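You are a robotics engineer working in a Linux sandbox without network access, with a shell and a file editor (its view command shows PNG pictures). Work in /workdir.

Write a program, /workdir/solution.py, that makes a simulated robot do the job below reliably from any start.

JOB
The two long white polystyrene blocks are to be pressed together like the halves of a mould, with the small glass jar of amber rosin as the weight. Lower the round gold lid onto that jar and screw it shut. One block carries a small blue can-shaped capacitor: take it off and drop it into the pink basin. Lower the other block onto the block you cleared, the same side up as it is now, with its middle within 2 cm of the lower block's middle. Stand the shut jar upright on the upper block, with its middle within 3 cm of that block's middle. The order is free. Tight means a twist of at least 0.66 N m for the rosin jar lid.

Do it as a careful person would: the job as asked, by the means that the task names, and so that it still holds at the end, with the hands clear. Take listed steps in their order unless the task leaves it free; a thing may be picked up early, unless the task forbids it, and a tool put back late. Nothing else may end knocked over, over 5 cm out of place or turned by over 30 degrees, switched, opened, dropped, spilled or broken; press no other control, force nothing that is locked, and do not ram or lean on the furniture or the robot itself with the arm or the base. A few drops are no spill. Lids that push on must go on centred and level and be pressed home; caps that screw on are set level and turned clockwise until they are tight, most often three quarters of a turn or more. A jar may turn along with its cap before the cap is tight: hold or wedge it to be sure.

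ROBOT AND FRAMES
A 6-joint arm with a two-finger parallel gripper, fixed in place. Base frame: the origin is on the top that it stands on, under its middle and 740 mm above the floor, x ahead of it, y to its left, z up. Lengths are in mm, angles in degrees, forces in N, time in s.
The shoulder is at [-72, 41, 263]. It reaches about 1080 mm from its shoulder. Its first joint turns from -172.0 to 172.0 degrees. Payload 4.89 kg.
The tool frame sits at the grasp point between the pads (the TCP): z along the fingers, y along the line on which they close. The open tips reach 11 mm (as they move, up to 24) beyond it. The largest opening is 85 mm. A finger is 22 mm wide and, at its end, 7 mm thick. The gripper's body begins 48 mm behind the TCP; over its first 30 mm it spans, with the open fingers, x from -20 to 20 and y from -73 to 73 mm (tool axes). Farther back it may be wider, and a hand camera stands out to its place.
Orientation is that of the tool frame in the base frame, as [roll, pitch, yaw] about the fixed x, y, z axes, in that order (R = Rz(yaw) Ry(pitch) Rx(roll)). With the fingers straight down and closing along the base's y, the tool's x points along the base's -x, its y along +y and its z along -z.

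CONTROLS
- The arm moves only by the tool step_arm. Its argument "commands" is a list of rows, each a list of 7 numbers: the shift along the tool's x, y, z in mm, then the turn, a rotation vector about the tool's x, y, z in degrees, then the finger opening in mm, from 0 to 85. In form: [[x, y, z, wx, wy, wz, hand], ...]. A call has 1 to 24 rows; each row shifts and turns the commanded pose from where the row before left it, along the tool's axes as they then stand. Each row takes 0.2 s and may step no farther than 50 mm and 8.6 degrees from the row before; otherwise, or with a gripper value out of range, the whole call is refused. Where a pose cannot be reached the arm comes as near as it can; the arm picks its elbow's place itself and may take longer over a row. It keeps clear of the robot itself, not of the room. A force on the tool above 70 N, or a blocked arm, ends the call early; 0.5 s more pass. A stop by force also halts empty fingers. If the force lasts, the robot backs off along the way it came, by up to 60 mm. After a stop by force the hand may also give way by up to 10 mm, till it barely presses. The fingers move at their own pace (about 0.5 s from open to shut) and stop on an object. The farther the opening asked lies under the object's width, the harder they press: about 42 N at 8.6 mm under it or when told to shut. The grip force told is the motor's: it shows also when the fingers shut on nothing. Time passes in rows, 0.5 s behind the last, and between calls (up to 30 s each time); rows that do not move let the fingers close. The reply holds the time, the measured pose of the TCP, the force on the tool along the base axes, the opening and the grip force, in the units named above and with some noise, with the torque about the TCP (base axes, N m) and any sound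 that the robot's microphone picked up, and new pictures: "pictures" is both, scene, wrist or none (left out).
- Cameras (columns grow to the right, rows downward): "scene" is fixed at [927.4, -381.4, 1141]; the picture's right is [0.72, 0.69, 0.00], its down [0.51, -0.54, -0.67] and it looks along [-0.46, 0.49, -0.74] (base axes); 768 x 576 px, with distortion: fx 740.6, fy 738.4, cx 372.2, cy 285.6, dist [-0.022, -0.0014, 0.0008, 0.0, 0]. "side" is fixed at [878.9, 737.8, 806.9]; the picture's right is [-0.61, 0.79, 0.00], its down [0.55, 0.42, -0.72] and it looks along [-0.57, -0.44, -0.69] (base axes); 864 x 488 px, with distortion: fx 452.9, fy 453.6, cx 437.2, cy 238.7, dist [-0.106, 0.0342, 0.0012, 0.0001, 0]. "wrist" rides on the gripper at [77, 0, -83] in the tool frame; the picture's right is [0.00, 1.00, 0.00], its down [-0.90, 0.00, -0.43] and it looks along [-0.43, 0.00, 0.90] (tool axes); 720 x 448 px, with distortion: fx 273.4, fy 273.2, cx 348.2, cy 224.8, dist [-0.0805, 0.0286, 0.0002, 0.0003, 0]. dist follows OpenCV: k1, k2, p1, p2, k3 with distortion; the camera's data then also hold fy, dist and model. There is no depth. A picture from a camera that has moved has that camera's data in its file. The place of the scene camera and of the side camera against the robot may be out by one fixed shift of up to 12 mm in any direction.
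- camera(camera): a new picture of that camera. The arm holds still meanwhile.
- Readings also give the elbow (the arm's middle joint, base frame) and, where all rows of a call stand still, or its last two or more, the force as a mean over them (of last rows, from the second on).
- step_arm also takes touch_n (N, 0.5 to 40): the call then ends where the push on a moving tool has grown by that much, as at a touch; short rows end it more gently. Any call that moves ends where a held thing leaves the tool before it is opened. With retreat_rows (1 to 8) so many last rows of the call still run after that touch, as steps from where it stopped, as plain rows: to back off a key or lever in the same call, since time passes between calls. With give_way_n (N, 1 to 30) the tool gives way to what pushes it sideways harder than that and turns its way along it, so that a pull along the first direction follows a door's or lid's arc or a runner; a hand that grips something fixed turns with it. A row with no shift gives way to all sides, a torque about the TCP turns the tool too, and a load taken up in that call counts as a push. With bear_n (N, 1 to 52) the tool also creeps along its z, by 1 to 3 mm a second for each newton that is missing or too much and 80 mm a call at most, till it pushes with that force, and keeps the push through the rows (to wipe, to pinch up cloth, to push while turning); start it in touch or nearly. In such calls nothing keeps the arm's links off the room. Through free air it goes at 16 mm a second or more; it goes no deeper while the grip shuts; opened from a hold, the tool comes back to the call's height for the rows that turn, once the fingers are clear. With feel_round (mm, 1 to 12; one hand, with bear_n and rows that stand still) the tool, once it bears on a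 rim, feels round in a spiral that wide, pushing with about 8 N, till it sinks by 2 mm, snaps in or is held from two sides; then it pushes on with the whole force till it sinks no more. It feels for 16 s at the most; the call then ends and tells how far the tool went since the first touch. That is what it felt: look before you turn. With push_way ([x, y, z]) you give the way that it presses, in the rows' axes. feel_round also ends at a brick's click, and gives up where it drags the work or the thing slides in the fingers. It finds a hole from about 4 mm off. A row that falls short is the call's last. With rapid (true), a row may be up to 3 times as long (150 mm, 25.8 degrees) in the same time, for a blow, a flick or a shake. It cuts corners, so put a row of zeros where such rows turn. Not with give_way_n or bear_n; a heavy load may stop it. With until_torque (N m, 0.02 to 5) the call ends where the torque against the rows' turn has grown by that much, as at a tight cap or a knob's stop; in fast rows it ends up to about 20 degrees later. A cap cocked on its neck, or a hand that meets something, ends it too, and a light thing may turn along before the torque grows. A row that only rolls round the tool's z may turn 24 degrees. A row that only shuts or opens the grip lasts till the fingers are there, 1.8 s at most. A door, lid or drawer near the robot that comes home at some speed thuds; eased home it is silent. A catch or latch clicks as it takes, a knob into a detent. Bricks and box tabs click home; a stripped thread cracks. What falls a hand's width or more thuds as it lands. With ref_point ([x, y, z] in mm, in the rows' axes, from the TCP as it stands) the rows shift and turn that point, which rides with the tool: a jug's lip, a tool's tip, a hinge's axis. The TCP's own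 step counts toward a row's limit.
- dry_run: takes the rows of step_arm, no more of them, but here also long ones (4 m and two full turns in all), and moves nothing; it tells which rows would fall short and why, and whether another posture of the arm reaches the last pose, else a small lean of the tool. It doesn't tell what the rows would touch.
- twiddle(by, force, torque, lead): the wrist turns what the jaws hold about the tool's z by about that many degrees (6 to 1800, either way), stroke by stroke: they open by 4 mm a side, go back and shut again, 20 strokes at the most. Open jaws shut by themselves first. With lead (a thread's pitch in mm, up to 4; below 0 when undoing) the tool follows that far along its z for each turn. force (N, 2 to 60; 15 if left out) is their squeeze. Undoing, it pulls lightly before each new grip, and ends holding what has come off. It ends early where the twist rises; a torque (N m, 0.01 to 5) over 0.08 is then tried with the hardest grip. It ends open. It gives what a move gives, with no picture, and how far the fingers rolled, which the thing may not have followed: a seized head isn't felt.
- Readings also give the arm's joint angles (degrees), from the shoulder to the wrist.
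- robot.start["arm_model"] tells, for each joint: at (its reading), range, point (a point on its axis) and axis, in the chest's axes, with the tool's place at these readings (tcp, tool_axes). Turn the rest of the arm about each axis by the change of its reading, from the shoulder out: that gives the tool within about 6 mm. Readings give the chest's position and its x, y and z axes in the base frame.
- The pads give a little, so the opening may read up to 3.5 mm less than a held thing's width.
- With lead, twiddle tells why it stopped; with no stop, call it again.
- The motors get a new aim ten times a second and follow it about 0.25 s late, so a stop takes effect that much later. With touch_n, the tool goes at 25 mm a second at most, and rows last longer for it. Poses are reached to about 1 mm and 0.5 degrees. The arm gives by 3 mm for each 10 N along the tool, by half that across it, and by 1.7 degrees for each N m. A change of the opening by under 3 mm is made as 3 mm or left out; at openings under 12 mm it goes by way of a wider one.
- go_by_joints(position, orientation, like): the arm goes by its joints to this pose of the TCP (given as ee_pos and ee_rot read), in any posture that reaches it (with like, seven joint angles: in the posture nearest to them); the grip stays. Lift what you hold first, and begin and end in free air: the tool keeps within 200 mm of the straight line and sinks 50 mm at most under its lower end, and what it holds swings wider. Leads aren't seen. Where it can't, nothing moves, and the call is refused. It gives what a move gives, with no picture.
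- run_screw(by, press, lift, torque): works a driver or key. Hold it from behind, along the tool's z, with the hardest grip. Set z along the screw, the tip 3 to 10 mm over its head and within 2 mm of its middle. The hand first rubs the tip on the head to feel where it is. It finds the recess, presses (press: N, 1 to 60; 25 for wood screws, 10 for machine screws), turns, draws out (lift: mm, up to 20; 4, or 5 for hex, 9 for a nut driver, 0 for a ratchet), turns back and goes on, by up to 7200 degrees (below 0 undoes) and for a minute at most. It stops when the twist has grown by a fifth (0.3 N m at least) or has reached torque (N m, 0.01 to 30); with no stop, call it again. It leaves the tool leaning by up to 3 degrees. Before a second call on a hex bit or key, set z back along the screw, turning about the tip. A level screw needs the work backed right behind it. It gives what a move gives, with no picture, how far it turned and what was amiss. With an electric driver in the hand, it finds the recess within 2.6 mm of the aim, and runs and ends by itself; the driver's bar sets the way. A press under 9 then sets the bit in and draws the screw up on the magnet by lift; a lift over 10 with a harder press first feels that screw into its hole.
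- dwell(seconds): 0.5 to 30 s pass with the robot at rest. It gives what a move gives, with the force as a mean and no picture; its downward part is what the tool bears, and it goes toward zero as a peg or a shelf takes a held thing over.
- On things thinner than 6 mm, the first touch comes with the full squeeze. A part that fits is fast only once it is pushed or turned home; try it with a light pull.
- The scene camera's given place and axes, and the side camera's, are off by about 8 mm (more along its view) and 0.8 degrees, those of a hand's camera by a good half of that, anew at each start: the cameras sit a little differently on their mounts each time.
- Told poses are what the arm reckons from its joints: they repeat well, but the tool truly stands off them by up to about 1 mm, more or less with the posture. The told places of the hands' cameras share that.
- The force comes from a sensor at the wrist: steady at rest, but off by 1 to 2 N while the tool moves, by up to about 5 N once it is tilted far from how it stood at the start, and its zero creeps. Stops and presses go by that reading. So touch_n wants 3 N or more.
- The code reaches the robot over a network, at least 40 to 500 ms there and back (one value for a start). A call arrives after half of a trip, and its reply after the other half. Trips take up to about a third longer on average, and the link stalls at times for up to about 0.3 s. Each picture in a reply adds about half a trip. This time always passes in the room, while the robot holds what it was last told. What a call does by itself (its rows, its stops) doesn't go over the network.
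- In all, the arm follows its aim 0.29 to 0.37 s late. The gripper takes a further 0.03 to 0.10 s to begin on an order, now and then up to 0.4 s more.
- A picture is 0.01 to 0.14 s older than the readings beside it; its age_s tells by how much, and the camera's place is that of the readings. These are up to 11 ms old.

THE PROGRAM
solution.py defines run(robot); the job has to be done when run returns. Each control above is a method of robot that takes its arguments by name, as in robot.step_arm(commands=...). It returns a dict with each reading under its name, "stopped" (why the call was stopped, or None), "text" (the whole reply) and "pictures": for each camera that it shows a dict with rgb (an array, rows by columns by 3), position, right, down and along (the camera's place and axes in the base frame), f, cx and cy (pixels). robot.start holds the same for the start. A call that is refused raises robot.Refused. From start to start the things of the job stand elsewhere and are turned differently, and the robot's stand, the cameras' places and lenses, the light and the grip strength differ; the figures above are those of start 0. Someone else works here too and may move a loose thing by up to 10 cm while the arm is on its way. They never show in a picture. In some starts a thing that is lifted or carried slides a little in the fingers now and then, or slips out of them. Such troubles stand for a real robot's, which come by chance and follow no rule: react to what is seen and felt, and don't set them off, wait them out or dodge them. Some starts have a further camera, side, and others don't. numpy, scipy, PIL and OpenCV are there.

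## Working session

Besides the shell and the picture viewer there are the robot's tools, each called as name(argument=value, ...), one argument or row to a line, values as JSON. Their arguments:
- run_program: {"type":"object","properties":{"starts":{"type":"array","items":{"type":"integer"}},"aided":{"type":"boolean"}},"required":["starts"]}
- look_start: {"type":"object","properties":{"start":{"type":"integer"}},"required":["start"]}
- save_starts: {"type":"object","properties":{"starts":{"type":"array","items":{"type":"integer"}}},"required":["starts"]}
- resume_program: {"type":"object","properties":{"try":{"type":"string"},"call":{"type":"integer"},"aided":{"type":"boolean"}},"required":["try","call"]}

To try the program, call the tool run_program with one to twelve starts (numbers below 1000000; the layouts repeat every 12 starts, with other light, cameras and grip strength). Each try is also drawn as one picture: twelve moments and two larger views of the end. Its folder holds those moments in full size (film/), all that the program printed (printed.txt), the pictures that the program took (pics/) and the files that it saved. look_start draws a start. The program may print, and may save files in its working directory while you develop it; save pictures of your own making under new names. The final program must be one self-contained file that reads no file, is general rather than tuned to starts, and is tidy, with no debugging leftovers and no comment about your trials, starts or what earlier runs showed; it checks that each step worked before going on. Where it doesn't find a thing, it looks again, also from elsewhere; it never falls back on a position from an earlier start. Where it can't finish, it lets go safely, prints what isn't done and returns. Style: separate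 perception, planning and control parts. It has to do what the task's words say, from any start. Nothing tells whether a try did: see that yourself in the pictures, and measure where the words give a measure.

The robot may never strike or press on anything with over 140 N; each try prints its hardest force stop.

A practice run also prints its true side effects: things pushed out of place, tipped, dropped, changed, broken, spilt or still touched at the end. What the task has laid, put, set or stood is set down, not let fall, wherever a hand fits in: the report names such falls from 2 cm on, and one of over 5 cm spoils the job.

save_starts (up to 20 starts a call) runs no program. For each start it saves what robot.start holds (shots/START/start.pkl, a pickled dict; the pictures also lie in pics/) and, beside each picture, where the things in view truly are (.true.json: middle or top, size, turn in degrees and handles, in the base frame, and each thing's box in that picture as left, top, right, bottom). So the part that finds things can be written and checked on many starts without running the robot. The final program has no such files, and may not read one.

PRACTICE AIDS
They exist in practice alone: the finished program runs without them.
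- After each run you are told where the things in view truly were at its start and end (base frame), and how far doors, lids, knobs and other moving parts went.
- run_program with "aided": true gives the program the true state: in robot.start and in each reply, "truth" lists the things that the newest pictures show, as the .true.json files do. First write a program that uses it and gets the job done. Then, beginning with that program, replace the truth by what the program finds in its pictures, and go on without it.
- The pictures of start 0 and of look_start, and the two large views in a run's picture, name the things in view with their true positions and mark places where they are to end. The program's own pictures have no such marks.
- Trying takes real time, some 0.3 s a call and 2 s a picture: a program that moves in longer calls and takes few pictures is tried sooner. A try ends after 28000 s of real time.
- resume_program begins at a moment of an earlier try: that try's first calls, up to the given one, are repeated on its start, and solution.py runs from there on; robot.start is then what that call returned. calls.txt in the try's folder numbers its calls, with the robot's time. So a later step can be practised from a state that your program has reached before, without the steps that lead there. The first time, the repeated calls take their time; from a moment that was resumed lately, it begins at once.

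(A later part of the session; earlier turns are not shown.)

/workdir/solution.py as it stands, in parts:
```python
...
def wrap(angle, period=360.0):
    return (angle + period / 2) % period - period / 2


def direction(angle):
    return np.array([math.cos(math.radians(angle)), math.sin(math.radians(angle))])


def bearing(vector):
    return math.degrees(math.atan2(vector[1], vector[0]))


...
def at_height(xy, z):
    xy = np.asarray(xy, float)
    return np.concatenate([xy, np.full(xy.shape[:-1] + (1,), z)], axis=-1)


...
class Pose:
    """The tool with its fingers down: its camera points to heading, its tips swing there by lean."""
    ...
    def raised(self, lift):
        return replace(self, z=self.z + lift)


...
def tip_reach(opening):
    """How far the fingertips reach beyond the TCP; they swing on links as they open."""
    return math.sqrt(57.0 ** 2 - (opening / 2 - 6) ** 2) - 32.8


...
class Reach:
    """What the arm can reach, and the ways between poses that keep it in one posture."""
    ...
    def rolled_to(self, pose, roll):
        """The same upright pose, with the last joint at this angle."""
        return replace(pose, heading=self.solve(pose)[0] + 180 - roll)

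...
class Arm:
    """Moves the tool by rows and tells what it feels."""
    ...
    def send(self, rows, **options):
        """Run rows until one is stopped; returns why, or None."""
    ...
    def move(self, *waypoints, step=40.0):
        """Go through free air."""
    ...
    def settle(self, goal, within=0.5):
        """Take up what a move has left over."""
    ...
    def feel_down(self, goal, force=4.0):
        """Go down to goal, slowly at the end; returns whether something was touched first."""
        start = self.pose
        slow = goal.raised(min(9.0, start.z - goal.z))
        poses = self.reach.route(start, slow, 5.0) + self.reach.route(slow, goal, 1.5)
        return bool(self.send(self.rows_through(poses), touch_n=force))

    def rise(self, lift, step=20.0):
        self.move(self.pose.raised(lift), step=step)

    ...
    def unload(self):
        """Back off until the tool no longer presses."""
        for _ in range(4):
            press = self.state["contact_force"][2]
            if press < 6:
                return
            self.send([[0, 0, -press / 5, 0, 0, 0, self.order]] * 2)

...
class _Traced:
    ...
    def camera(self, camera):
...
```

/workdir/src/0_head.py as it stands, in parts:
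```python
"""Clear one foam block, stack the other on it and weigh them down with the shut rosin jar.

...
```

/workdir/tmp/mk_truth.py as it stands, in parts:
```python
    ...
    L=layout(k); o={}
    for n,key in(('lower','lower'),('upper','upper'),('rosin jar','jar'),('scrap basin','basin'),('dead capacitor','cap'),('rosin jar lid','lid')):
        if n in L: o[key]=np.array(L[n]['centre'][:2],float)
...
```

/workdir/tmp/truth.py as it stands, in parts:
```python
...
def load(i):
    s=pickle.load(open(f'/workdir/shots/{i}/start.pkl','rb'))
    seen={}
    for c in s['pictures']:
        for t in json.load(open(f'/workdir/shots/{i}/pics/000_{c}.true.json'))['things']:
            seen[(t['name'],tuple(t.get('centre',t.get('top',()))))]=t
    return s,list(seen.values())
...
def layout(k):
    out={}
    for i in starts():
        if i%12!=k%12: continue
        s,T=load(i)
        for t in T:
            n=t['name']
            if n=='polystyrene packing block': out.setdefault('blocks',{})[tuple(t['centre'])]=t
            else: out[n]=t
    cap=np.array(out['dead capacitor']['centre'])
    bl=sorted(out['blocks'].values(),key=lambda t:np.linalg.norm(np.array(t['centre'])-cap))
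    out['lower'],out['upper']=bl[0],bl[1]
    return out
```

```bash
cd /workdir && cut -c1-260 runs/016_start4/trace.txt | sed -e 's/polystyre/B/g; s/dead capa/C/g; s/rosin jar/J/g; s/scrap bas/S/g' | sed -n 1,100p
```

```text
  1 cpu 0.0 survey>view: wrist J [469.0, 533.0, 21.0] y-53.0 t0; C [368.0, 368.0, 108.0] y-135.0 t0; S [392.0, -24.0, 52.0] y-135.0 t0; B [276.0, 286.0, 45.0] y-135.0 t0; B [368.0, 368.0, 45.0] y-135.0 t0
  2 cpu 0.4 survey>view: wrist J [469.0, 533.0, 21.0] y-53.0 t0; C [368.0, 368.0, 108.0] y-135.0 t0; S [392.0, -24.0, 52.0] y-135.0 t0; B [276.0, 286.0, 45.0] y-135.0 t0; B [368.0, 368.0, 45.0] y-135.0 t0
  3 cpu 0.7 survey>examine_from_above>examine>travel>move: t=4.1 n=7  p=[272.7, 285.6, 289.3] r=[179.9, 0.0, -148.6] F=[0.5, 0.7, 0.1] Tz=0.01 o=85.2/0.0 
  4 cpu 0.0 survey>examine_from_above>examine>view: wrist J [469.0, 533.0, 21.0] y-53.0 t0; C [368.0, 368.0, 108.0] y-135.0 t0; S [392.0, -24.0, 52.0] y-135.0 t0; B [276.0, 286.0, 45.0] y-135.0 t0; B [368.0, 368.0, 45.0]
  5 cpu 0.2 survey>examine_from_above>examine>travel>move: t=6.2 n=3  p=[372.0, 369.1, 290.0] r=[-179.7, -0.3, -146.2] F=[-0.3, -0.1, -0.1] Tz=0.01 o=85.2/0.0 
  6 cpu 0.0 survey>examine_from_above>examine>view: wrist J [469.0, 533.0, 21.0] y-53.0 t0; C [368.0, 368.0, 108.0] y-135.0 t0; S [392.0, -24.0, 52.0] y-135.0 t0; B [276.0, 286.0, 45.0] y-135.0 t0; B [368.0, 368.0, 45.0]
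  7 cpu 0.1 survey>travel>move: t=10.2 n=13  p=[363.1, 370.8, 339.9] r=[-179.7, 0.2, -45.4] F=[0.1, 0.2, -0.3] Tz=-0.01 o=85.2/0.0 
  8 cpu 0.0 survey>view: wrist J [469.0, 533.0, 21.0] y-53.0 t0; C [368.0, 368.0, 108.0] y-135.0 t0; S [392.0, -24.0, 52.0] y-135.0 t0; B [276.0, 286.0, 45.0] y-135.0 t0; B [368.0, 368.0, 45.0] y-135.0 t0; J [580
  9 cpu 0.1 survey>travel>move: t=12.1 n=3  p=[363.1, 370.5, 234.9] r=[180.0, -0.2, -45.0] F=[0.1, -0.1, 0.3] Tz=0.0 o=85.2/0.1 
 10 cpu 0.0 survey>view: wrist J [469.0, 533.0, 21.0] y-53.0 t0; C [368.0, 368.0, 108.0] y-135.0 t0; S [392.0, -24.0, 52.0] y-135.0 t0; B [276.0, 286.0, 45.0] y-135.0 t0; B [368.0, 368.0, 45.0] y-135.0 t0; J [580
 11 cpu 0.1 survey>travel>move: t=15.9 n=12  p=[364.1, 371.6, 340.5] r=[-180.0, -0.1, -135.4] F=[-0.3, 0.1, -0.4] Tz=-0.01 o=85.2/0.1 
 12 cpu 0.0 survey>view: wrist J [469.0, 533.0, 21.0] y-53.0 t0; C [368.0, 368.0, 108.0] y-135.0 t0; S [392.0, -24.0, 52.0] y-135.0 t0; B [276.0, 286.0, 45.0] y-135.0 t0; B [368.0, 368.0, 45.0] y-135.0 t0; J [580
 13 cpu 0.1 survey>travel>move: t=19.7 n=12  p=[364.2, 371.6, 234.7] r=[-180.0, -0.2, 134.8] F=[0.2, 0.3, 0.4] Tz=0.01 o=85.2/0.1 
 14 cpu 0.0 survey>view: wrist J [469.0, 533.0, 21.0] y-53.0 t0; C [368.0, 368.0, 108.0] y-135.0 t0; S [392.0, -24.0, 52.0] y-135.0 t0; B [276.0, 286.0, 45.0] y-135.0 t0; B [368.0, 368.0, 45.0] y-135.0 t0; J [580
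 15 cpu 0.1 survey>travel>move: t=21.6 n=3  p=[427.6, 433.7, 300.9] r=[-179.9, -0.1, 134.8] F=[0.1, 0.3, 0.0] Tz=-0.01 o=85.2/0.0 
 16 cpu 0.0 survey>view: wrist J [469.0, 533.0, 21.0] y-53.0 t0; C [368.0, 368.0, 108.0] y-135.0 t0; S [392.0, -24.0, 52.0] y-135.0 t0; B [276.0, 286.0, 45.0] y-135.0 t0; B [368.0, 368.0, 45.0] y-135.0 t0; J [580
 17 cpu 0.1 survey>travel>move: t=25.4 n=12  p=[413.0, 421.2, 239.5] r=[179.9, 0.3, -135.4] F=[0.3, 0.5, 0.2] Tz=0.01 o=85.2/0.1 
 18 cpu 0.0 survey>view: wrist J [469.0, 533.0, 21.0] y-53.0 t0; C [368.0, 368.0, 108.0] y-135.0 t0; S [392.0, -24.0, 52.0] y-135.0 t0; B [276.0, 286.0, 45.0] y-135.0 t0; B [368.0, 368.0, 45.0] y-135.0 t0; J [580
 19 cpu 3.8 survey>search>search_poses: scene J [469.0, 533.0, 21.0] y-53.0 t0; C [368.0, 368.0, 108.0] y-135.0 t0; S [392.0, -24.0, 52.0] y-135.0 t0; B [276.0, 286.0, 45.0] y-135.0 t0; B [368.0, 368.0, 45.0] y-135.0 t0;
 20 cpu 0.0 survey>search>search_poses: side J [469.0, 533.0, 21.0] y-53.0 t0; C [368.0, 368.0, 108.0] y-135.0 t0; S [392.0, -24.0, 52.0] y-135.0 t0; B [276.0, 286.0, 45.0] y-135.0 t0; B [368.0, 368.0, 45.0] y-135.0 t0; 
 21 cpu 0.0 survey>search>search_poses: wrist J [469.0, 533.0, 21.0] y-53.0 t0; C [368.0, 368.0, 108.0] y-135.0 t0; S [392.0, -24.0, 52.0] y-135.0 t0; B [276.0, 286.0, 45.0] y-135.0 t0; B [368.0, 368.0, 45.0] y-135.0 t0;
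 22 cpu 0.1 survey>search>travel>move: t=34.0 n=13  p=[399.1, -24.3, 341.3] r=[179.9, 0.3, 152.8] F=[-0.2, 0.5, 0.1] Tz=0.01 o=85.2/0.1 
 23 cpu 0.0 survey>search>view: wrist J [469.0, 533.0, 21.0] y-53.0 t0; C [368.0, 368.0, 108.0] y-135.0 t0; S [392.0, -24.0, 52.0] y-135.0 t0; B [276.0, 286.0, 45.0] y-135.0 t0; B [368.0, 368.0, 45.0] y-135.0 t0
 24 cpu 0.1 clear_block>look_into_basin>examine>travel>move: t=37.0 n=8  p=[395.8, -47.0, 299.6] r=[180.0, 0.1, 93.9] F=[-0.3, 0.2, 0.1] Tz=0.01 o=85.2/0.1 
 25 cpu 0.0 clear_block>look_into_basin>examine>view: wrist J [469.0, 533.0, 21.0] y-53.0 t0; C [368.0, 368.0, 108.0] y-135.0 t0; S [392.0, -24.0, 52.0] y-135.0 t0; B [276.0, 286.0, 45.0] y-135.0 t0; B [368.0, 368.0, 45.
 26 cpu 0.2 clear_block>take>examine>travel>move: t=41.4 n=15  p=[369.2, 367.9, 191.5] r=[180.0, -0.1, -150.2] F=[0.0, 0.1, 0.2] Tz=0.01 o=85.2/0.0 
 27 cpu 0.0 clear_block>take>examine>view: wrist J [469.0, 533.0, 21.0] y-53.0 t0; C [368.0, 368.0, 108.0] y-135.0 t0; S [392.0, -24.0, 52.0] y-135.0 t0; B [276.0, 286.0, 45.0] y-135.0 t0; B [368.0, 368.0, 45.0] y-135.0 
 28 cpu 0.2 clear_block>take>travel>move: t=43.6 n=1  p=[369.2, 369.6, 174.5] r=[180.0, -0.1, -150.2] F=[0.2, 0.5, 0.6] Tz=0.0 o=55.2/0.1 
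 29 cpu 0.0 clear_block>take>feel_down: t=47.5 n=15 {'touch_n': 4.0} p=[369.2, 369.6, 121.6] r=[180.0, -0.1, -149.7] F=[0.0, 0.2, 0.0] Tz=0.01 o=55.2/0.0 
 30 cpu 0.0 clear_block>take>grip>set_opening>rest: t=49.2 n=3  p=[369.2, 369.5, 121.7] r=[180.0, -0.1, -149.7] F=[0.1, 0.0, 0.1] Tz=0.02 o=24.8/36.5 
 31 cpu 0.1 clear_block>travel>move: t=54.0 n=19  p=[392.9, -24.3, 194.0] r=[180.0, -0.3, 93.7] F=[-0.1, 0.5, 0.1] Tz=-0.01 o=24.8/36.5 
 32 cpu 0.0 clear_block>view: wrist J [469.0, 533.0, 21.0] y-53.0 t0; C [393.0, -22.0, 180.0] y108.0 t0; S [392.0, -24.0, 52.0] y-135.0 t0; B [276.0, 286.0, 45.0] y-135.0 t0; B [368.0, 368.0, 45.0] y-135.0 t0
 33 cpu 0.1 clear_block>travel>move: t=55.7 n=2  p=[362.4, -39.4, 153.1] r=[180.0, -0.2, 93.8] F=[0.6, 0.4, 0.3] Tz=0.0 o=24.8/36.4 
 34 cpu 0.0 clear_block>feel_down: t=61.3 n=24 {'touch_n': 4.0} p=[362.3, -40.0, 50.6] r=[179.8, 0.0, 94.3] F=[-0.1, 0.4, -0.3] Tz=0.01 o=24.8/36.1 
 35 cpu 0.0 clear_block>feel_down: t=62.4 n=1 {'touch_n': 4.0} p=[362.2, -40.1, 49.7] r=[179.8, 0.1, 94.3] F=[0.2, 0.7, -0.4] Tz=0.01 o=24.8/36.2 
 36 cpu 0.0 clear_block>set_opening>rest: t=64.1 n=3  p=[362.2, -40.0, 48.7] r=[179.8, 0.1, 94.3] F=[-0.1, 0.4, -0.3] Tz=0.0 o=39.2/0.0 
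 37 cpu 0.0 clear_block>rise>move: t=65.7 n=4  p=[361.4, -39.0, 192.0] r=[-179.9, 0.4, 94.3] F=[0.2, 0.5, -0.8] Tz=0.01 o=39.2/0.1 
 38 cpu 0.0 clear_block>look_into_basin>examine>travel>move: t=67.2 n=3  p=[396.7, -49.2, 300.2] r=[179.9, 0.0, 93.8] F=[-0.6, 0.0, -0.8] Tz=0.0 o=85.2/0.0 
 39 cpu 0.0 clear_block>look_into_basin>examine>view: wrist J [469.0, 533.0, 21.0] y-53.0 t0; C [362.0, -38.0, 22.0] y107.0 t0; S [392.0, -24.0, 52.0] y-135.0 t0; B [276.0, 286.0, 45.0] y-135.0 t0; B [368.0, 368.0, 45.0]
 40 cpu 0.1 shut_jar>put_lid_on>make_room>examine_from_above>examine>travel>move: t=72.5 n=18  p=[472.1, 533.9, 211.4] r=[179.7, 0.1, -139.0] F=[-0.2, 0.2, -0.4] Tz=0.0 o=85.2/0.1 
 41 cpu 0.0 shut_jar>put_lid_on>make_room>examine_from_above>examine>view: wrist J [469.0, 533.0, 21.0] y-53.0 t0; C [362.0, -38.0, 22.0] y107.0 t0; S [392.0, -24.0, 52.0] y-135.0 t0; B [276.0, 286.0, 45.0] y-135.0 t0; B
 42 cpu 0.2 shut_jar>put_lid_on>take>examine>travel>move: t=74.8 n=4  p=[581.3, 508.8, 114.5] r=[-180.0, -0.3, -150.2] F=[-0.1, 0.2, 0.3] Tz=0.0 o=85.2/0.0 
 43 cpu 0.0 shut_jar>put_lid_on>take>examine>view: wrist J [469.0, 533.0, 21.0] y-53.0 t0; C [362.0, -38.0, 22.0] y107.0 t0; S [392.0, -24.0, 52.0] y-135.0 t0; B [276.0, 286.0, 45.0] y-135.0 t0; B [368.0, 368.0, 45.0] y-
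 44 cpu 0.1 shut_jar>put_lid_on>take>travel>move: t=76.6 n=2  p=[581.7, 510.3, 53.6] r=[179.9, 0.2, -150.2] F=[0.2, 0.5, 0.7] Tz=0.0 o=68.4/0.0 
 45 cpu 0.0 shut_jar>put_lid_on>take>reach_round_lid>feel_down: t=80.1 n=13 {'touch_n': 4.0} p=[580.9, 510.1, 16.7] r=[180.0, -0.2, -149.7] F=[-0.4, 0.0, 0.8] Tz=0.01 o=68.4/0.2 stopped in row 13: the force on the tool changed b
 46 cpu 0.0 shut_jar>put_lid_on>take>reach_round_lid>rise>move: t=81.1 n=1  p=[581.0, 510.1, 19.9] r=[-179.9, -0.2, -149.7] F=[-0.1, 0.3, -0.4] Tz=0.0 o=68.4/0.1 
 47 cpu 0.0 shut_jar>put_lid_on>take>grip>set_opening>rest: t=82.8 n=3  p=[581.0, 510.1, 19.9] r=[180.0, -0.2, -149.7] F=[-0.5, 0.1, 0.3] Tz=0.0 o=56.8/40.2 
 48 cpu 0.0 shut_jar>put_lid_on>examine>travel>move: t=87.1 n=17  p=[409.6, 581.8, 123.6] r=[-179.9, -0.4, -39.2] F=[0.2, 0.5, -0.3] Tz=-0.02 o=56.8/41.0 
 49 cpu 0.0 shut_jar>put_lid_on>examine>view: wrist J [469.0, 533.0, 21.0] y-53.0 t0; C [362.0, -38.0, 22.0] y107.0 t0; S [392.0, -24.0, 52.0] y-135.0 t0; B [276.0, 286.0, 45.0] y-135.0 t0; B [368.0, 368.0, 45.0] y-135.0
 50 cpu 0.1 shut_jar>put_lid_on>lower_onto>travel>move: t=89.5 n=5  p=[468.9, 533.9, 69.0] r=[-179.9, 0.0, -39.2] F=[0.0, -0.1, 0.9] Tz=0.01 o=56.8/40.5 
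 51 cpu 0.0 shut_jar>put_lid_on>lower_onto>feel_down: t=91.9 n=8 {'touch_n': 4.0} p=[469.0, 534.1, 55.1] r=[-180.0, -0.4, -39.2] F=[-0.3, -0.5, 1.0] Tz=0.01 o=56.8/39.9 stopped in row 8: the force on the tool changed by
 52 cpu 0.0 shut_jar>screw_down>run_down>rest: t=93.6 n=4 {'bear_n': 25} p=[469.3, 534.4, 54.9] r=[-180.0, -0.4, -39.2] F=[-5.9, -5.6, 25.7] Tz=0.01 o=56.8/40.7 
 53 cpu 0.0 shut_jar>screw_down>run_down: t=96.5 n=24 {'bear_n': 25, 'until_torque': 0.17} p=[471.4, 534.9, 54.1] r=[-179.8, 0.1, -126.6] F=[-0.1, 0.7, 1.3] Tz=-0.02 o=56.8/40.0 stopped in row 11: the torque grew by the amount a
 54 cpu 0.0 shut_jar>screw_down>set_opening>rest: t=98.2 n=3  p=[471.2, 534.8, 53.8] r=[-179.8, 0.1, -126.6] F=[-0.3, 0.6, -0.1] Tz=0.0 o=67.6/0.0 
 55 cpu 0.0 shut_jar>tighten>move: t=99.3 n=1  p=[470.9, 534.5, 76.9] r=[-179.8, 0.1, -126.6] F=[-0.1, 0.3, -0.2] Tz=-0.01 o=67.6/0.1 
 56 cpu 0.0 shut_jar>tighten>set_opening>rest: t=100.9 n=3  p=[471.0, 534.6, 76.7] r=[-179.8, 0.1, -126.6] F=[0.0, 0.4, -0.6] Tz=-0.01 o=46.8/0.1 
 57 cpu 0.0 shut_jar>tighten>move: t=104.0 n=11  p=[469.6, 533.1, 74.4] r=[179.8, 0.2, -38.8] F=[-0.3, 0.6, 0.3] Tz=0.01 o=46.8/0.1 
 58 cpu 0.0 shut_jar>tighten>feel_down: t=106.3 n=7 {'touch_n': 4.0} p=[468.7, 534.2, 64.7] r=[-179.8, -0.3, -38.9] F=[0.1, -0.3, 1.6] Tz=0.02 o=46.8/0.0 stopped in row 7: the force on the tool changed by
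 59 cpu 0.0 shut_jar>tighten>press_and_twist>rest: t=108.8 n=8 {'bear_n': 30} p=[469.4, 534.7, 64.2] r=[-179.8, -0.3, -38.9] F=[-4.6, -4.2, 28.9] Tz=-0.01 o=46.0/10.7 
 60 cpu 0.0 shut_jar>tighten>press_and_twist: t=112.9 n=10 {'until_torque': 0.74} p=[473.1, 537.6, 66.4] r=[-179.4, 0.4, -89.3] F=[-5.9, -6.6, 68.1] Tz=0.42 o=19.2/18.5 
 61 cpu 0.0 shut_jar>tighten>press_and_twist>unload: t=114.8 n=2  p=[470.8, 535.6, 67.0] r=[-179.7, 0.3, -90.0] F=[1.0, 1.6, 10.3] Tz=-0.01 o=19.2/0.1 
 62 cpu 0.0 shut_jar>tighten>press_and_twist>unload: t=116.0 n=2  p=[470.1, 534.3, 67.3] r=[-180.0, 0.2, -89.9] F=[0.5, 1.3, 2.4] Tz=0.01 o=18.8/0.0 
 63 cpu 0.0 shut_jar>tighten>rise>move: t=117.4 n=1  p=[469.4, 534.1, 86.3] r=[179.9, 0.1, -90.0] F=[0.0, 0.7, -0.3] Tz=-0.01 o=18.8/0.0 
 64 cpu 0.0 shut_jar>tighten>make_room>examine_from_above>examine>travel>move: t=119.8 n=8  p=[468.1, 534.0, 213.2] r=[-179.6, 0.3, -139.1] F=[-0.3, 0.2, -0.7] Tz=-0.01 o=85.2/0.0 
 65 cpu 0.0 shut_jar>tighten>make_room>examine_from_above>examine>view: wrist J [471.0, 535.0, 21.0] y-69.0 t0; C [362.0, -38.0, 22.0] y107.0 t0; S [392.0, -24.0, 52.0] y-135.0 t0; B [276.0, 286.0, 45.0] y-135.0 t0; B [3
 66 cpu 0.1 shut_jar>tighten>move: t=122.0 n=4  p=[467.4, 534.3, 77.2] r=[179.9, 0.1, -138.9] F=[0.1, 0.0, 0.2] Tz=0.0 o=85.2/0.0 
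 67 cpu 0.0 shut_jar>tighten>set_opening>rest: t=123.7 n=3  p=[467.2, 534.0, 77.0] r=[179.9, 0.2, -138.9] F=[0.0, 0.1, -0.3] Tz=0.0 o=47.2/0.1 
 68 cpu 0.0 shut_jar>tighten>move: t=127.1 n=13  p=[472.8, 535.7, 74.3] r=[179.8, 0.2, -39.1] F=[-0.6, 0.5, 0.4] Tz=0.0 o=47.2/0.0 
 69 cpu 0.0 shut_jar>tighten>settle>move: t=128.2 n=1  p=[471.6, 536.3, 74.8] r=[-179.7, -0.3, -39.0] F=[-0.4, 0.2, -0.5] Tz=0.0 o=47.2/0.0 
 70 cpu 0.0 shut_jar>tighten>feel_down: t=130.4 n=7 {'touch_n': 4.0} p=[472.0, 536.3, 64.6] r=[179.8, 0.2, -39.0] F=[-0.9, 0.0, 0.2] Tz=0.01 o=47.2/0.1 stopped in row 7: the force on the tool changed by
 71 cpu 0.0 shut_jar>tighten>press_and_twist>rest: t=132.8 n=8 {'bear_n': 30} p=[472.8, 537.1, 64.1] r=[179.9, 0.1, -39.0] F=[-6.1, -4.6, 30.4] Tz=0.0 o=46.4/11.5 
 72 cpu 0.0 shut_jar>tighten>press_and_twist: t=135.8 n=10 {'until_torque': 0.74} p=[476.5, 539.3, 67.1] r=[-179.8, 0.1, -64.1] F=[-2.1, -0.6, 8.1] Tz=-0.04 o=22.4/0.1 stopped in row 8: the force on the tool passed its
 73 cpu 0.0 shut_jar>tighten>press_and_twist>unload: t=137.1 n=2  p=[476.4, 539.2, 67.5] r=[-179.6, 0.1, -64.3] F=[-0.3, 0.5, -0.1] Tz=0.0 o=22.4/0.1 
 74 cpu 0.0 shut_jar>tighten>rise>move: t=138.1 n=1  p=[476.1, 538.7, 87.6] r=[179.9, -0.1, -64.3] F=[0.0, 0.3, -1.0] Tz=-0.01 o=22.4/0.1 
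 75 cpu 0.0 shut_jar>tighten>make_room>examine_from_above>examine>travel>move: t=141.3 n=11  p=[472.3, 535.6, 213.8] r=[179.6, 0.2, -139.1] F=[-0.6, 0.2, -0.4] Tz=-0.02 o=85.2/0.1 
 76 cpu 0.0 shut_jar>tighten>make_room>examine_from_above>examine>view: wrist J [474.0, 539.0, 21.0] y-84.0 t0; C [362.0, -38.0, 22.0] y107.0 t0; S [392.0, -24.0, 52.0] y-135.0 t0; B [276.0, 286.0, 45.0] y-135.0 t0; B [3
 77 cpu 0.1 shut_jar>tighten>move: t=143.4 n=4  p=[471.9, 535.0, 76.8] r=[-179.9, 0.2, -138.9] F=[-0.3, 0.2, -0.2] Tz=0.01 o=85.2/0.1 
 78 cpu 0.0 shut_jar>tighten>set_opening>rest: t=145.2 n=3  p=[471.9, 535.0, 76.9] r=[-179.9, 0.3, -138.9] F=[0.0, -0.1, -0.3] Tz=0.02 o=47.2/0.1 
 79 cpu 0.0 shut_jar>tighten>move: t=148.7 n=13  p=[475.9, 540.2, 74.5] r=[179.8, 0.0, -38.7] F=[-0.6, 0.2, 0.0] Tz=0.0 o=47.2/0.1 
 80 cpu 0.0 shut_jar>tighten>feel_down: t=151.1 n=7 {'touch_n': 4.0} p=[475.1, 541.0, 64.4] r=[179.8, 0.0, -38.8] F=[-0.1, 0.0, 1.2] Tz=0.01 o=47.2/0.2 stopped in row 7: the force on the tool changed by
 81 cpu 0.0 shut_jar>tighten>press_and_twist>rest: t=153.6 n=8 {'bear_n': 30} p=[475.9, 541.6, 64.0] r=[179.9, -0.1, -38.9] F=[-5.6, -3.9, 29.6] Tz=0.0 o=46.0/10.2 
 82 cpu 0.0 shut_jar>tighten>press_and_twist: t=157.0 n=10 {'until_torque': 0.74} p=[479.4, 544.1, 67.3] r=[-179.5, 0.2, -74.8] F=[-2.6, -0.5, 6.5] Tz=-0.01 o=14.8/3.3 stopped in row 10: the force on the tool passed it
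 83 cpu 0.0 shut_jar>tighten>press_and_twist>unload: t=158.9 n=2  p=[480.0, 544.4, 67.2] r=[-179.4, 0.2, -74.7] F=[0.1, 0.1, 2.4] Tz=-0.01 o=14.8/0.1 
 84 cpu 0.0 shut_jar>tighten>rise>move: t=160.0 n=1  p=[480.1, 544.3, 88.3] r=[179.9, 0.3, -74.8] F=[-0.3, 0.5, -0.6] Tz=-0.01 o=14.8/0.1 
 85 cpu 0.0 shut_jar>tighten>make_room>examine_from_above>examine>travel>move: t=162.9 n=10  p=[474.6, 539.9, 212.7] r=[-179.8, -0.1, -138.8] F=[-0.1, 0.5, -1.4] Tz=0.01 o=85.2/0.0 
 86 cpu 0.0 shut_jar>tighten>make_room>examine_from_above>examine>view: wrist J [481.0, 545.0, 21.0] y-104.0 t0; C [362.0, -38.0, 22.0] y107.0 t0; S [392.0, -24.0, 52.0] y-135.0 t0; B [276.0, 286.0, 45.0] y-135.0 t0; B [
 87 cpu 0.1 shut_jar>tighten>move: t=165.0 n=4  p=[475.3, 540.3, 76.4] r=[-179.8, 0.0, -138.8] F=[-0.6, 0.5, 0.0] Tz=0.0 o=85.2/0.0 
 88 cpu 0.0 shut_jar>tighten>set_opening>rest: t=166.7 n=3  p=[475.4, 540.2, 76.7] r=[179.6, 0.0, -138.8] F=[-0.5, 0.7, 0.0] Tz=0.01 o=47.2/0.0 
 89 cpu 0.0 shut_jar>tighten>move: t=170.1 n=13  p=[481.8, 546.7, 76.1] r=[-179.9, -0.2, -39.0] F=[-0.8, 0.2, 0.0] Tz=0.0 o=47.2/0.1 
 90 cpu 0.0 shut_jar>tighten>settle>move: t=171.2 n=1  p=[481.9, 545.3, 75.0] r=[-179.9, -0.2, -39.1] F=[-0.3, 0.3, 0.5] Tz=0.01 o=47.2/0.0 
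 91 cpu 0.0 shut_jar>tighten>feel_down: t=173.7 n=8 {'touch_n': 4.0} p=[482.0, 546.1, 64.6] r=[179.7, 0.3, -38.7] F=[-0.4, 0.4, 1.2] Tz=-0.01 o=47.2/0.0 stopped in row 8: the force on the tool changed by
 92 cpu 0.0 shut_jar>tighten>press_and_twist>rest: t=176.2 n=8 {'bear_n': 30} p=[482.5, 546.8, 64.3] r=[179.8, 0.2, -38.7] F=[-5.6, -3.8, 30.7] Tz=-0.01 o=46.4/11.3 
 93 cpu 0.0 shut_jar>tighten>press_and_twist: t=180.4 n=10 {'until_torque': 0.74} p=[486.4, 549.6, 66.2] r=[-179.3, 0.5, -88.9] F=[-3.0, -3.8, 66.5] Tz=0.28 o=19.6/18.9 
 94 cpu 0.0 shut_jar>tighten>press_and_twist>unload: t=182.3 n=2  p=[483.6, 547.4, 67.2] r=[-179.7, 0.3, -89.5] F=[3.0, 2.9, 11.3] Tz=0.01 o=16.0/0.9 
 95 cpu 0.0 shut_jar>tighten>press_and_twist>unload: t=183.5 n=2  p=[482.7, 546.9, 67.2] r=[-180.0, 0.1, -89.4] F=[1.0, 1.7, 3.4] Tz=0.0 o=15.6/0.0 
 96 cpu 0.0 shut_jar>tighten>rise>move: t=185.2 n=1  p=[481.6, 545.8, 85.4] r=[179.8, 0.0, -89.5] F=[-0.5, 0.5, -0.5] Tz=0.0 o=19.6/0.1 
 97 cpu 0.0 shut_jar>tighten>make_room>examine_from_above>examine>travel>move: t=187.7 n=8  p=[482.4, 545.7, 213.7] r=[-179.9, 0.3, -138.8] F=[-0.7, 0.3, -0.1] Tz=-0.01 o=85.2/0.1 
 98 cpu 0.0 shut_jar>tighten>make_room>examine_from_above>examine>view: wrist J [482.0, 548.0, 21.0] y-132.0 t0; C [362.0, -38.0, 22.0] y107.0 t0; S [392.0, -24.0, 52.0] y-135.0 t0; B [276.0, 286.0, 45.0] y-135.0 t0; B [
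 99 cpu 0.1 shut_jar>tighten>move: t=190.0 n=4  p=[481.6, 545.9, 77.1] r=[-179.9, 0.2, -138.6] F=[0.1, 0.1, 0.6] Tz=0.0 o=85.2/0.1 
100 cpu 0.0 shut_jar>tighten>set_opening>rest: t=191.7 n=3  p=[481.6, 545.8, 77.1] r=[-179.9, 0.2, -139.2] F=[0.0, 0.1, 0.4] Tz=0.01 o=47.2/0.0 
```

```bash
cd /workdir && grep -n "view: wrist" runs/016_start4/trace.txt | python -c "
import sys,re
for l in sys.stdin:
    n=l.split(':')[0]
    j=re.findall(r'rosin jar \[[^\]]*\] y\S+ t\d+',l)
    if int(n)>40: print(n,j)
" | head -20
```

```text
41 ['rosin jar [469.0, 533.0, 21.0] y-53.0 t0', 'rosin jar [580.0, 509.0, 5.0] y-135.0 t0']
43 ['rosin jar [469.0, 533.0, 21.0] y-53.0 t0', 'rosin jar [580.0, 509.0, 5.0] y-135.0 t0']
49 ['rosin jar [469.0, 533.0, 21.0] y-53.0 t0', 'rosin jar [411.0, 581.0, 108.0] y-25.0 t0']
65 ['rosin jar [471.0, 535.0, 21.0] y-69.0 t0', 'rosin jar [471.0, 535.0, 39.0] y-140.0 t0']
76 ['rosin jar [474.0, 539.0, 21.0] y-84.0 t0', 'rosin jar [474.0, 539.0, 39.0] y-156.0 t0']
86 ['rosin jar [481.0, 545.0, 21.0] y-104.0 t0', 'rosin jar [481.0, 545.0, 39.0] y-176.0 t0']
98 ['rosin jar [482.0, 548.0, 21.0] y-132.0 t0', 'rosin jar [482.0, 548.0, 39.0] y156.0 t0']
108 ['rosin jar [487.0, 554.0, 21.0] y-151.0 t0', 'rosin jar [487.0, 554.0, 39.0] y137.0 t0']
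117 ['rosin jar [492.0, 560.0, 21.0] y-174.0 t0', 'rosin jar [492.0, 560.0, 39.0] y114.0 t0']
120 ['rosin jar [492.0, 560.0, 21.0] y-174.0 t0', 'rosin jar [492.0, 560.0, 39.0] y114.0 t0']
125 ['rosin jar [492.0, 560.0, 21.0] y-174.0 t0', 'rosin jar [492.0, 560.0, 39.0] y114.0 t0']
127 ['rosin jar [492.0, 560.0, 21.0] y-174.0 t0', 'rosin jar [492.0, 560.0, 39.0] y114.0 t0']
129 ['rosin jar [492.0, 560.0, 21.0] y-174.0 t0']
131 ['rosin jar [492.0, 560.0, 21.0] y-174.0 t0', 'rosin jar [492.0, 560.0, 39.0] y114.0 t0']
133 ['rosin jar [492.0, 560.0, 21.0] y-174.0 t0', 'rosin jar [492.0, 560.0, 39.0] y114.0 t0']
135 ['rosin jar [492.0, 560.0, 21.0] y-174.0 t0']
137 ['rosin jar [492.0, 560.0, 21.0] y-174.0 t0']
139 ['rosin jar [492.0, 560.0, 21.0] y-174.0 t0', 'rosin jar [492.0, 560.0, 39.0] y114.0 t0']
144 ['rosin jar [492.0, 560.0, 21.0] y-174.0 t0', 'rosin jar [492.0, 560.0, 39.0] y114.0 t0']
146 ['rosin jar [492.0, 560.0, 21.0] y-174.0 t0', 'rosin jar [492.0, 560.0, 39.0] y114.0 t0']
```

```bash
cd /workdir && cat > tmp/exp_head.py <<'E'

def make(robot):
    reach = Reach.__new__(Reach)
    reach.foot, reach.shoulder_height = np.array([60.0, 0.0]), 262.9
    return reach, Arm(robot, reach)

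def truth(robot):
    r = robot.camera(camera="scene")
    t = r["truth"]; t = t["things"] if isinstance(t, dict) else t
    jar = [x for x in t if x["name"] == "rosin jar"]
    lid = [x for x in t if x["name"].startswith("rosin jar") and x["name"] != "rosin jar"]
    if not jar or not lid:
        r = robot.camera(camera="wrist")
        t = r["truth"]; t = t["things"] if isinstance(t, dict) else t
        jar = jar or [x for x in t if x["name"] == "rosin jar"]
        lid = lid or [x for x in t if x["name"].startswith("rosin jar") and x["name"] != "rosin jar"]
    return jar[0], lid[0]
E
cat > tmp/exp1.py <<'E'

def stroke(arm, reach, xy, bear, dzs, turns, opens, torque, comp):
    opening = 47.0
    pose = reach.rolled_to(Pose(xy, 43.5 + tip_reach(opening), 0.0), -100.0)
    arm.order = opening
    arm.move(pose.raised(8))
    arm.settle(pose.raised(8), 1.0)
    arm.feel_down(pose.raised(-4))
    inward = at_height(direction(bearing(reach.foot - xy)), 0)
    way = arm.axes.T @ inward
    n = 8
    arm.send([[*(way * comp * bear / 1.9 / n), 0, 0, 0, opening]] * n, bear_n=bear)
    f0 = arm.state["contact_force"]
    rows, axes = [], arm.axes
    for dz, turn, o in zip(dzs, turns, opens):
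        rows.append([*((axes.T @ inward) * comp * dz + [0, 0, dz]), 0, 0, turn, o])
        axes = axes @ Rotation.from_rotvec([0, 0, turn], degrees=True).as_matrix()
    h0 = arm.pose.heading
    stopped = arm.send(rows, until_torque=torque, rapid=True) or ""
    s = arm.state
    out = f"F0={f0} F={s['contact_force']} T={s['torque'][2]} o={s['opening']}/{s['grasp_force']} turned={wrap(h0 - arm.pose.heading):.0f} {stopped[8:48]}"
    arm.order = arm.opening
    arm.unload()
    arm.rise(20)
    return out

def run(robot):
    reach, arm = make(robot)
    V = {
     "B": (30, [8, 7.5, 0, 0, 0], [0, 0, 15, 15, 15], [44, 41, 38, 35, 32]),
     "C": (40, [6, 5, 0, 0], [0, 0, 20, 20], [44, 41, 38, 35]),
     "D": (30, [8, 7.5, 0, 0, 0], [0, 0, 10, 10, 10], [44, 41, 41, 38, 38]),
     "E": (30, [8, 7.5, 0, 0], [0, 8, 20, 20], [43, 39, 35, 31]),
    }
    for name, v in V.items():
        for torque in (0.72, 0.76, 0.80):
            jar, lid = truth(robot)
            out = stroke(arm, reach, np.array(lid["centre"][:2]), *v, torque, 0.25)
            j2, l2 = truth(robot)
            print(name, torque, out, "| lid", round(wrap(lid["yaw"] - l2["yaw"])), "rel", round(wrap(l2["yaw"] - j2["yaw"])), np.array(j2["centre"][:2]) - jar["centre"][:2])
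E
cat > exp.sh <<'E'
#!/bin/sh
cd /workdir && cat src/[0-3]*.py tmp/exp_head.py $1 > solution.py
E
chmod +x exp.sh; ./exp.sh tmp/exp1.py; sed -n 55,58p runs/016_start4/calls.txt
```

```text
55 99.3 s step_arm
56 100.9 s step_arm
57 104.0 s step_arm
58 106.3 s step_arm
```

resume_program(
  try="016_start4",
  call=57,
  aided=true,
)

```text
start 4: the program crashed; ended at 129 s after 16 calls; force stops 0; side effects: none; picture: runs/017_start4/film.png
truly, at the start (base frame, mm): rosin jar middle [469.0, 533.0, 21.0], turned -53.0 degrees; dead capacitor middle [368.0, 368.0, 108.0], turned -135.0 degrees; scrap basin middle [392.0, -24.0, 52.0], turned -135.0 degrees; polystyrene packing block middle [276.0, 286.0, 45.0], turned -135.0 degrees; polystyrene packing block middle [368.0, 368.0, 45.0], turned -135.0 degrees
truly, at the end (base frame, mm): rosin jar middle [479.0, 532.0, 21.0], turned -108.0 degrees; dead capacitor middle [362.0, -38.0, 22.0], turned 107.0 degrees; scrap basin middle [392.0, -24.0, 52.0], turned -135.0 degrees; polystyrene packing block middle [276.0, 286.0, 45.0], turned -135.0 degrees; polystyrene packing block middle [368.0, 368.0, 45.0], turned -135.0 degrees; rosin jar lid middle [479.0, 532.0, 39.0], turned 179.0 degrees; memory stick middle [483.0, 250.0, 35.0], turned -135.0 degrees; usb hub middle [463.0, 230.0, 9.0], turned -135.0 degrees; reversing camera lead middle [747.0, 347.0, 4.0]; up arrow key middle [788.0, 369.0, 14.0], slid to -0.0 (shut 0.0, open 1.0); enter key middle [798.0, 381.0, 14.0], slid to -0.0 (shut 0.0, open 1.0); slash key middle [789.0, 360.0, 14.0], slid to -0.0 (shut 0.0, open 1.0); forward arrow key middle [799.0, 371.0, 14.0], slid to -0.0 (shut 0.0, open 1.0); close bracket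 key middle [791.0, 350.0, 14.0], slid to -0.0 (shut 0.0, open 1.0); quote key middle [800.0, 362.0, 14.0], slid to -0.0 (shut 0.0, open 1.0); back arrow key middle [810.0, 373.0, 14.0], slid to -0.0 (shut 0.0, open 1.0)
truly, parts that move: up arrow key slides from 0 (shut) to 1 (open) mm: -0 at the start, -0 to -0 on the way, -0 at the end; slash key slides from 0 (shut) to 1 (open) mm: -0 at the start, -0 to -0 on the way, -0 at the end; close bracket key slides from 0 (shut) to 1 (open) mm: -0 at the start, -0 to -0 on the way, -0 at the end; enter key slides from 0 (shut) to 1 (open) mm: -0 at the start, -0 to -0 on the way, -0 at the end; equals key slides from 0 (shut) to 1 (open) mm: -0 at the start, -0 to -0 on the way, -0 at the end; lamp switch slides from 0 (shut) to 12 (open) mm: 12 at the start, 12 to 12 on the way, 12 at the end; forward arrow key slides from 0 (shut) to 1 (open) mm: -0 at the start, -0 to -0 on the way, -0 at the end; quote key slides from 0 (shut) to 1 (open) mm: -0 at the start, -0 to -0 on the way, -0 at the end
B 0.72 F0=[-0.8, 2.1, 30.4] F=[-1.7, -0.2, 7.4] T=0.04 o=30.0/1.3 turned=31 in row 5: the torque grew by the amount  | lid 29 rel -73 [6. 1.]
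Traceback (most recent call last):
  File "solution.py", line 1022, in run
    out = stroke(arm, reach, np.array(lid["centre"][:2]), *v, torque, 0.25)
  File "solution.py", line 1008, in stroke
    arm.rise(20)
    ~~~~~~~~^^^^
  File "solution.py", line 918, in rise
    self.move(self.pose.raised(lift), step=step)
    ~~~~~~~~~^^^^^^^^^^^^^^^^^^^^^^^^^^^^^^^^^^^
  File "solution.py", line 899, in move
    raise Setback(f"a move was cut short ({stopped})")
<run_path>.Setback: a move was cut short (stopped in row 1: the held thing left the tool; the commanded pose is now the measured one)
```

```bash
cd /workdir && sed -i 's/    arm.order = arm.opening$/    arm.order = arm.opening + 4/; s/    arm.rise(20)/    arm.send([[0, 0, -20, 0, 0, 0, arm.order]]) and arm.send([[0, 0, -15, 0, 0, 0, arm.order]])/' tmp/exp1.py && ./exp.sh tmp/exp1.py
```

```text
(no output)
```

resume_program(
  try="016_start4",
  call=57,
  aided=true,
)

```text
start 4: the program ran to its end; ended at 264 s after 105 calls; force stops 4, the hardest at 74 N; side effects: none; picture: runs/018_start4/film.png
truly, at the start (base frame, mm): rosin jar middle [469.0, 533.0, 21.0], turned -53.0 degrees; dead capacitor middle [368.0, 368.0, 108.0], turned -135.0 degrees; scrap basin middle [392.0, -24.0, 52.0], turned -135.0 degrees; polystyrene packing block middle [276.0, 286.0, 45.0], turned -135.0 degrees; polystyrene packing block middle [368.0, 368.0, 45.0], turned -135.0 degrees
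truly, at the end (base frame, mm): rosin jar middle [492.0, 497.0, 21.0], turned -77.0 degrees; dead capacitor middle [362.0, -38.0, 22.0], turned 107.0 degrees; scrap basin middle [392.0, -24.0, 52.0], turned -135.0 degrees; polystyrene packing block middle [276.0, 286.0, 45.0], turned -135.0 degrees; polystyrene packing block middle [368.0, 368.0, 45.0], turned -135.0 degrees; rosin jar lid middle [492.0, 497.0, 39.0], turned -150.0 degrees; memory stick middle [483.0, 250.0, 35.0], turned -135.0 degrees; usb hub middle [463.0, 230.0, 9.0], turned -135.0 degrees; reversing camera lead middle [747.0, 347.0, 4.0]; up arrow key middle [788.0, 369.0, 14.0], slid to -0.0 (shut 0.0, open 1.0); enter key middle [798.0, 381.0, 14.0], slid to -0.0 (shut 0.0, open 1.0); slash key middle [789.0, 360.0, 14.0], slid to -0.0 (shut 0.0, open 1.0); forward arrow key middle [799.0, 371.0, 14.0], slid to -0.0 (shut 0.0, open 1.0); close bracket key middle [791.0, 350.0, 14.0], slid to -0.0 (shut 0.0, open 1.0); quote key middle [800.0, 362.0, 14.0], slid to -0.0 (shut 0.0, open 1.0); equals key middle [793.0, 341.0, 14.0], slid to -0.0 (shut 0.0, open 1.0)
truly, parts that move: up arrow key slides from 0 (shut) to 1 (open) mm: -0 at the start, -0 to -0 on the way, -0 at the end; enter key slides from 0 (shut) to 1 (open) mm: -0 at the start, -0 to -0 on the way, -0 at the end; slash key slides from 0 (shut) to 1 (open) mm: -0 at the start, -0 to -0 on the way, -0 at the end; forward arrow key slides from 0 (shut) to 1 (open) mm: -0 at the start, -0 to -0 on the way, -0 at the end; close bracket key slides from 0 (shut) to 1 (open) mm: -0 at the start, -0 to -0 on the way, -0 at the end; quote key slides from 0 (shut) to 1 (open) mm: -0 at the start, -0 to -0 on the way, -0 at the end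; back arrow key slides from 0 (shut) to 1 (open) mm: -0 at the start, -0 to -0 on the way, -0 at the end; equals key slides from 0 (shut) to 1 (open) mm: -0 at the start, -0 to -0 on the way, -0 at the end
B 0.72 F0=[-1.4, 1.5, 30.8] F=[-1.6, -0.2, 6.4] T=-0.03 o=31.2/0.8 turned=29 in row 5: the torque grew by the amount  | lid 28 rel -73 [ 2. -1.]
B 0.76 F0=[-4.2, -1.8, 30.8] F=[-1.1, -0.1, 6.9] T=-0.08 o=30.0/0.6 turned=21 in row 5: the force on the tool passed i | lid 23 rel -74 [6. 1.]
B 0.8 F0=[-1.5, 2.2, 29.0] F=[0.3, -6.1, 64.6] T=0.51 o=36.0/17.4 turned=44  | lid 41 rel -73 [ 1. -4.]
C 0.72 F0=[-4.5, -1.2, 40.0] F=[-2.4, -0.4, 8.8] T=-0.07 o=32.0/2.5 turned=32 in row 4: the force on the tool passed i | lid 34 rel -73 [ 6. -2.]
C 0.76 F0=[-1.7, 3.2, 43.1] F=[-2.7, -1.1, 7.6] T=0.06 o=34.8/2.4 turned=29 in row 4: the force on the tool passed i | lid 27 rel -73 [ 5. -1.]
C 0.8 F0=[-1.0, 3.9, 41.6] F=[-2.4, -0.3, 8.6] T=0.05 o=36.4/1.3 turned=23 in row 4: the force on the tool passed i | lid 27 rel -73 [ 6. -2.]
D 0.72 F0=[1.3, 0.8, 28.2] F=[0.5, -4.7, 62.8] T=0.54 o=42.0/19.9 turned=29  | lid 28 rel -73 [-2. -4.]
D 0.76 F0=[0.1, 4.3, 29.6] F=[1.2, -4.1, 63.1] T=0.52 o=42.4/20.4 turned=29  | lid 29 rel -73 [-2. -5.]
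D 0.8 F0=[-1.0, 2.2, 17.8] F=[1.0, -6.6, 66.6] T=0.59 o=42.8/19.9 turned=28  | lid 28 rel -73 [-1. -4.]
E 0.72 F0=[-2.5, 0.6, 29.2] F=[-0.7, -6.3, 67.4] T=0.55 o=33.6/17.8 turned=47  | lid 45 rel -74 [ 1. -5.]
E 0.76 F0=[-0.8, 3.2, 29.1] F=[-0.7, -5.5, 65.4] T=0.53 o=34.8/18.0 turned=47  | lid 43 rel -74 [ 0. -4.]
E 0.8 F0=[-2.1, 1.9, 27.7] F=[-1.1, -4.6, 66.1] T=0.58 o=33.6/17.5 turned=47  | lid 45 rel -73 [ 0. -6.]
```

View /workdir/runs/018_start4/film.png

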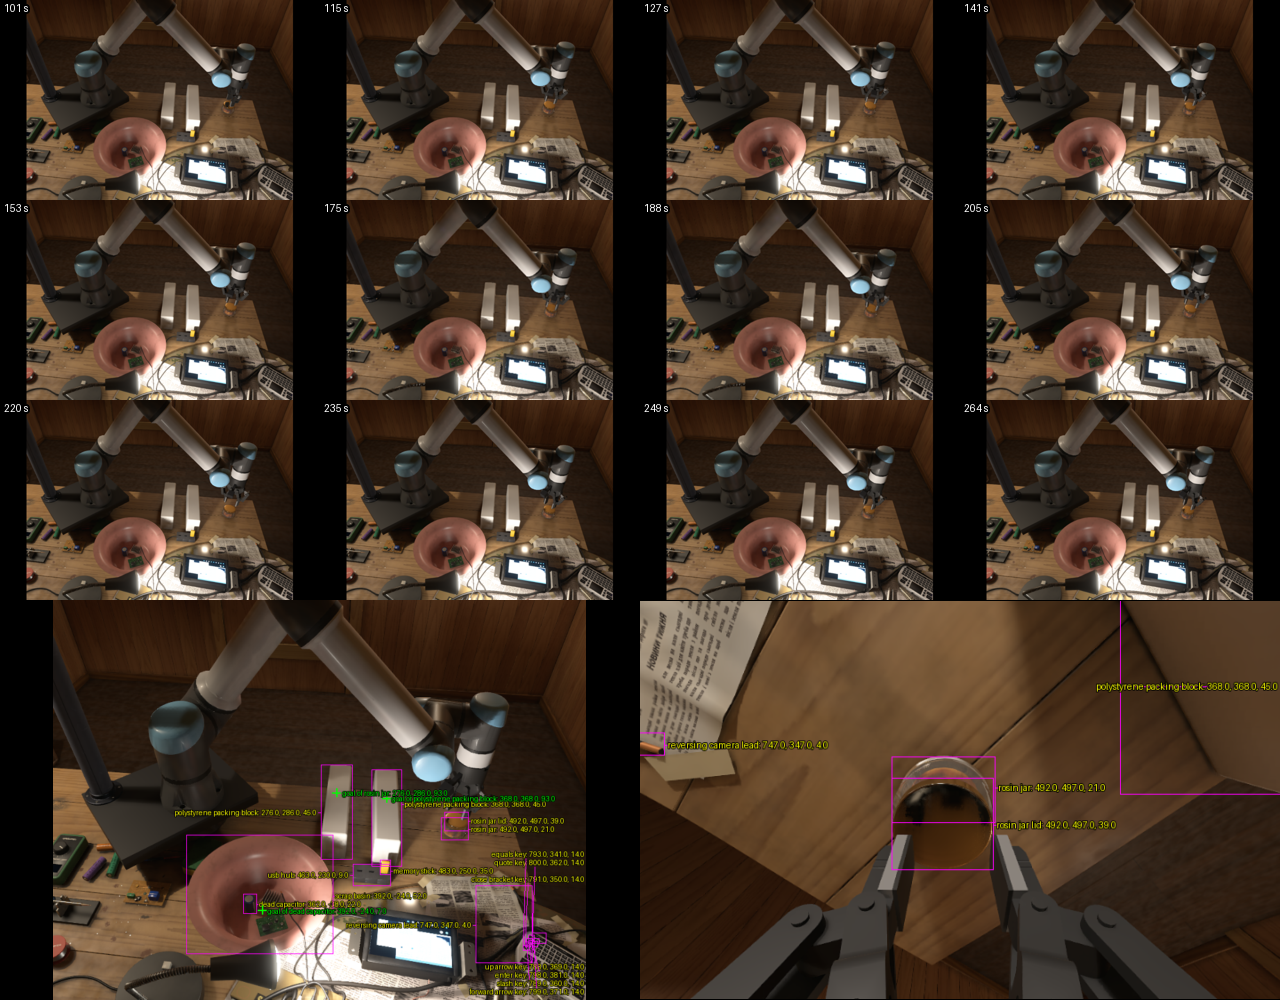

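```bash
cd /workdir && python - <<'E'
import json,glob
seen={}
for f in glob.glob('shots/*/pics/*.true.json'):
    for t in json.load(open(f))['things']:
        seen.setdefault(t['name'],(t.get('size'),t.get('foot_top_z')))
for k,v in seen.items():
    if 'key' not in k or 'board' in k: print(k,v)
E
```

```text
rosin jar ([64.0, 64.0, 41.0], [0.0, 41.0])
dead capacitor ([25.0, 25.0, 36.0], [90.0, 126.0])
scrap basin ([290.0, 283.0, 103.0], [0.0, 103.0])
polystyrene packing block ([60.0, 260.0, 90.0], [0.0, 90.0])
black wire offcut (None, None)
touch screen cable (None, None)
screen cable (None, None)
hub cable (None, None)
touch screen ([239.0, 122.0, 50.0], [0.0, 50.0])
sound jack plug ([8.0, 8.0, 40.0], [36.0, 44.0])
touch screen usb plug ([16.0, 8.0, 50.0], [30.0, 38.0])
keyboard receiver plug ([14.0, 6.0, 27.0], [33.0, 39.0])
screen plug ([33.0, 14.0, 42.0], [23.0, 37.0])
hub usb plug ([16.0, 8.0, 50.0], [24.0, 32.0])
memory stick ([18.0, 8.0, 54.0], [8.0, 62.0])
usb hub ([84.0, 40.0, 18.0], [0.0, 18.0])
old heat sink ([40.0, 30.0, 17.0], [4.0, 21.0])
rosin jar lid ([57.0, 57.0, 9.0], [0.0, 9.0])
sponge (None, None)
scrap circuit board ([60.0, 42.0, 10.0], [4.0, 14.0])
screen power plug ([10.0, 9.0, 25.0], [23.0, 33.0])
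gooseneck lamp ([305.0, 156.0, 198.0], [0.0, 198.0])
lamp switch (None, None)
relay board ([90.0, 60.0, 21.0], [0.0, 21.0])
spliced wire with shrink sleeve ([140.0, 6.0, 6.0], [0.0, 6.0])
```

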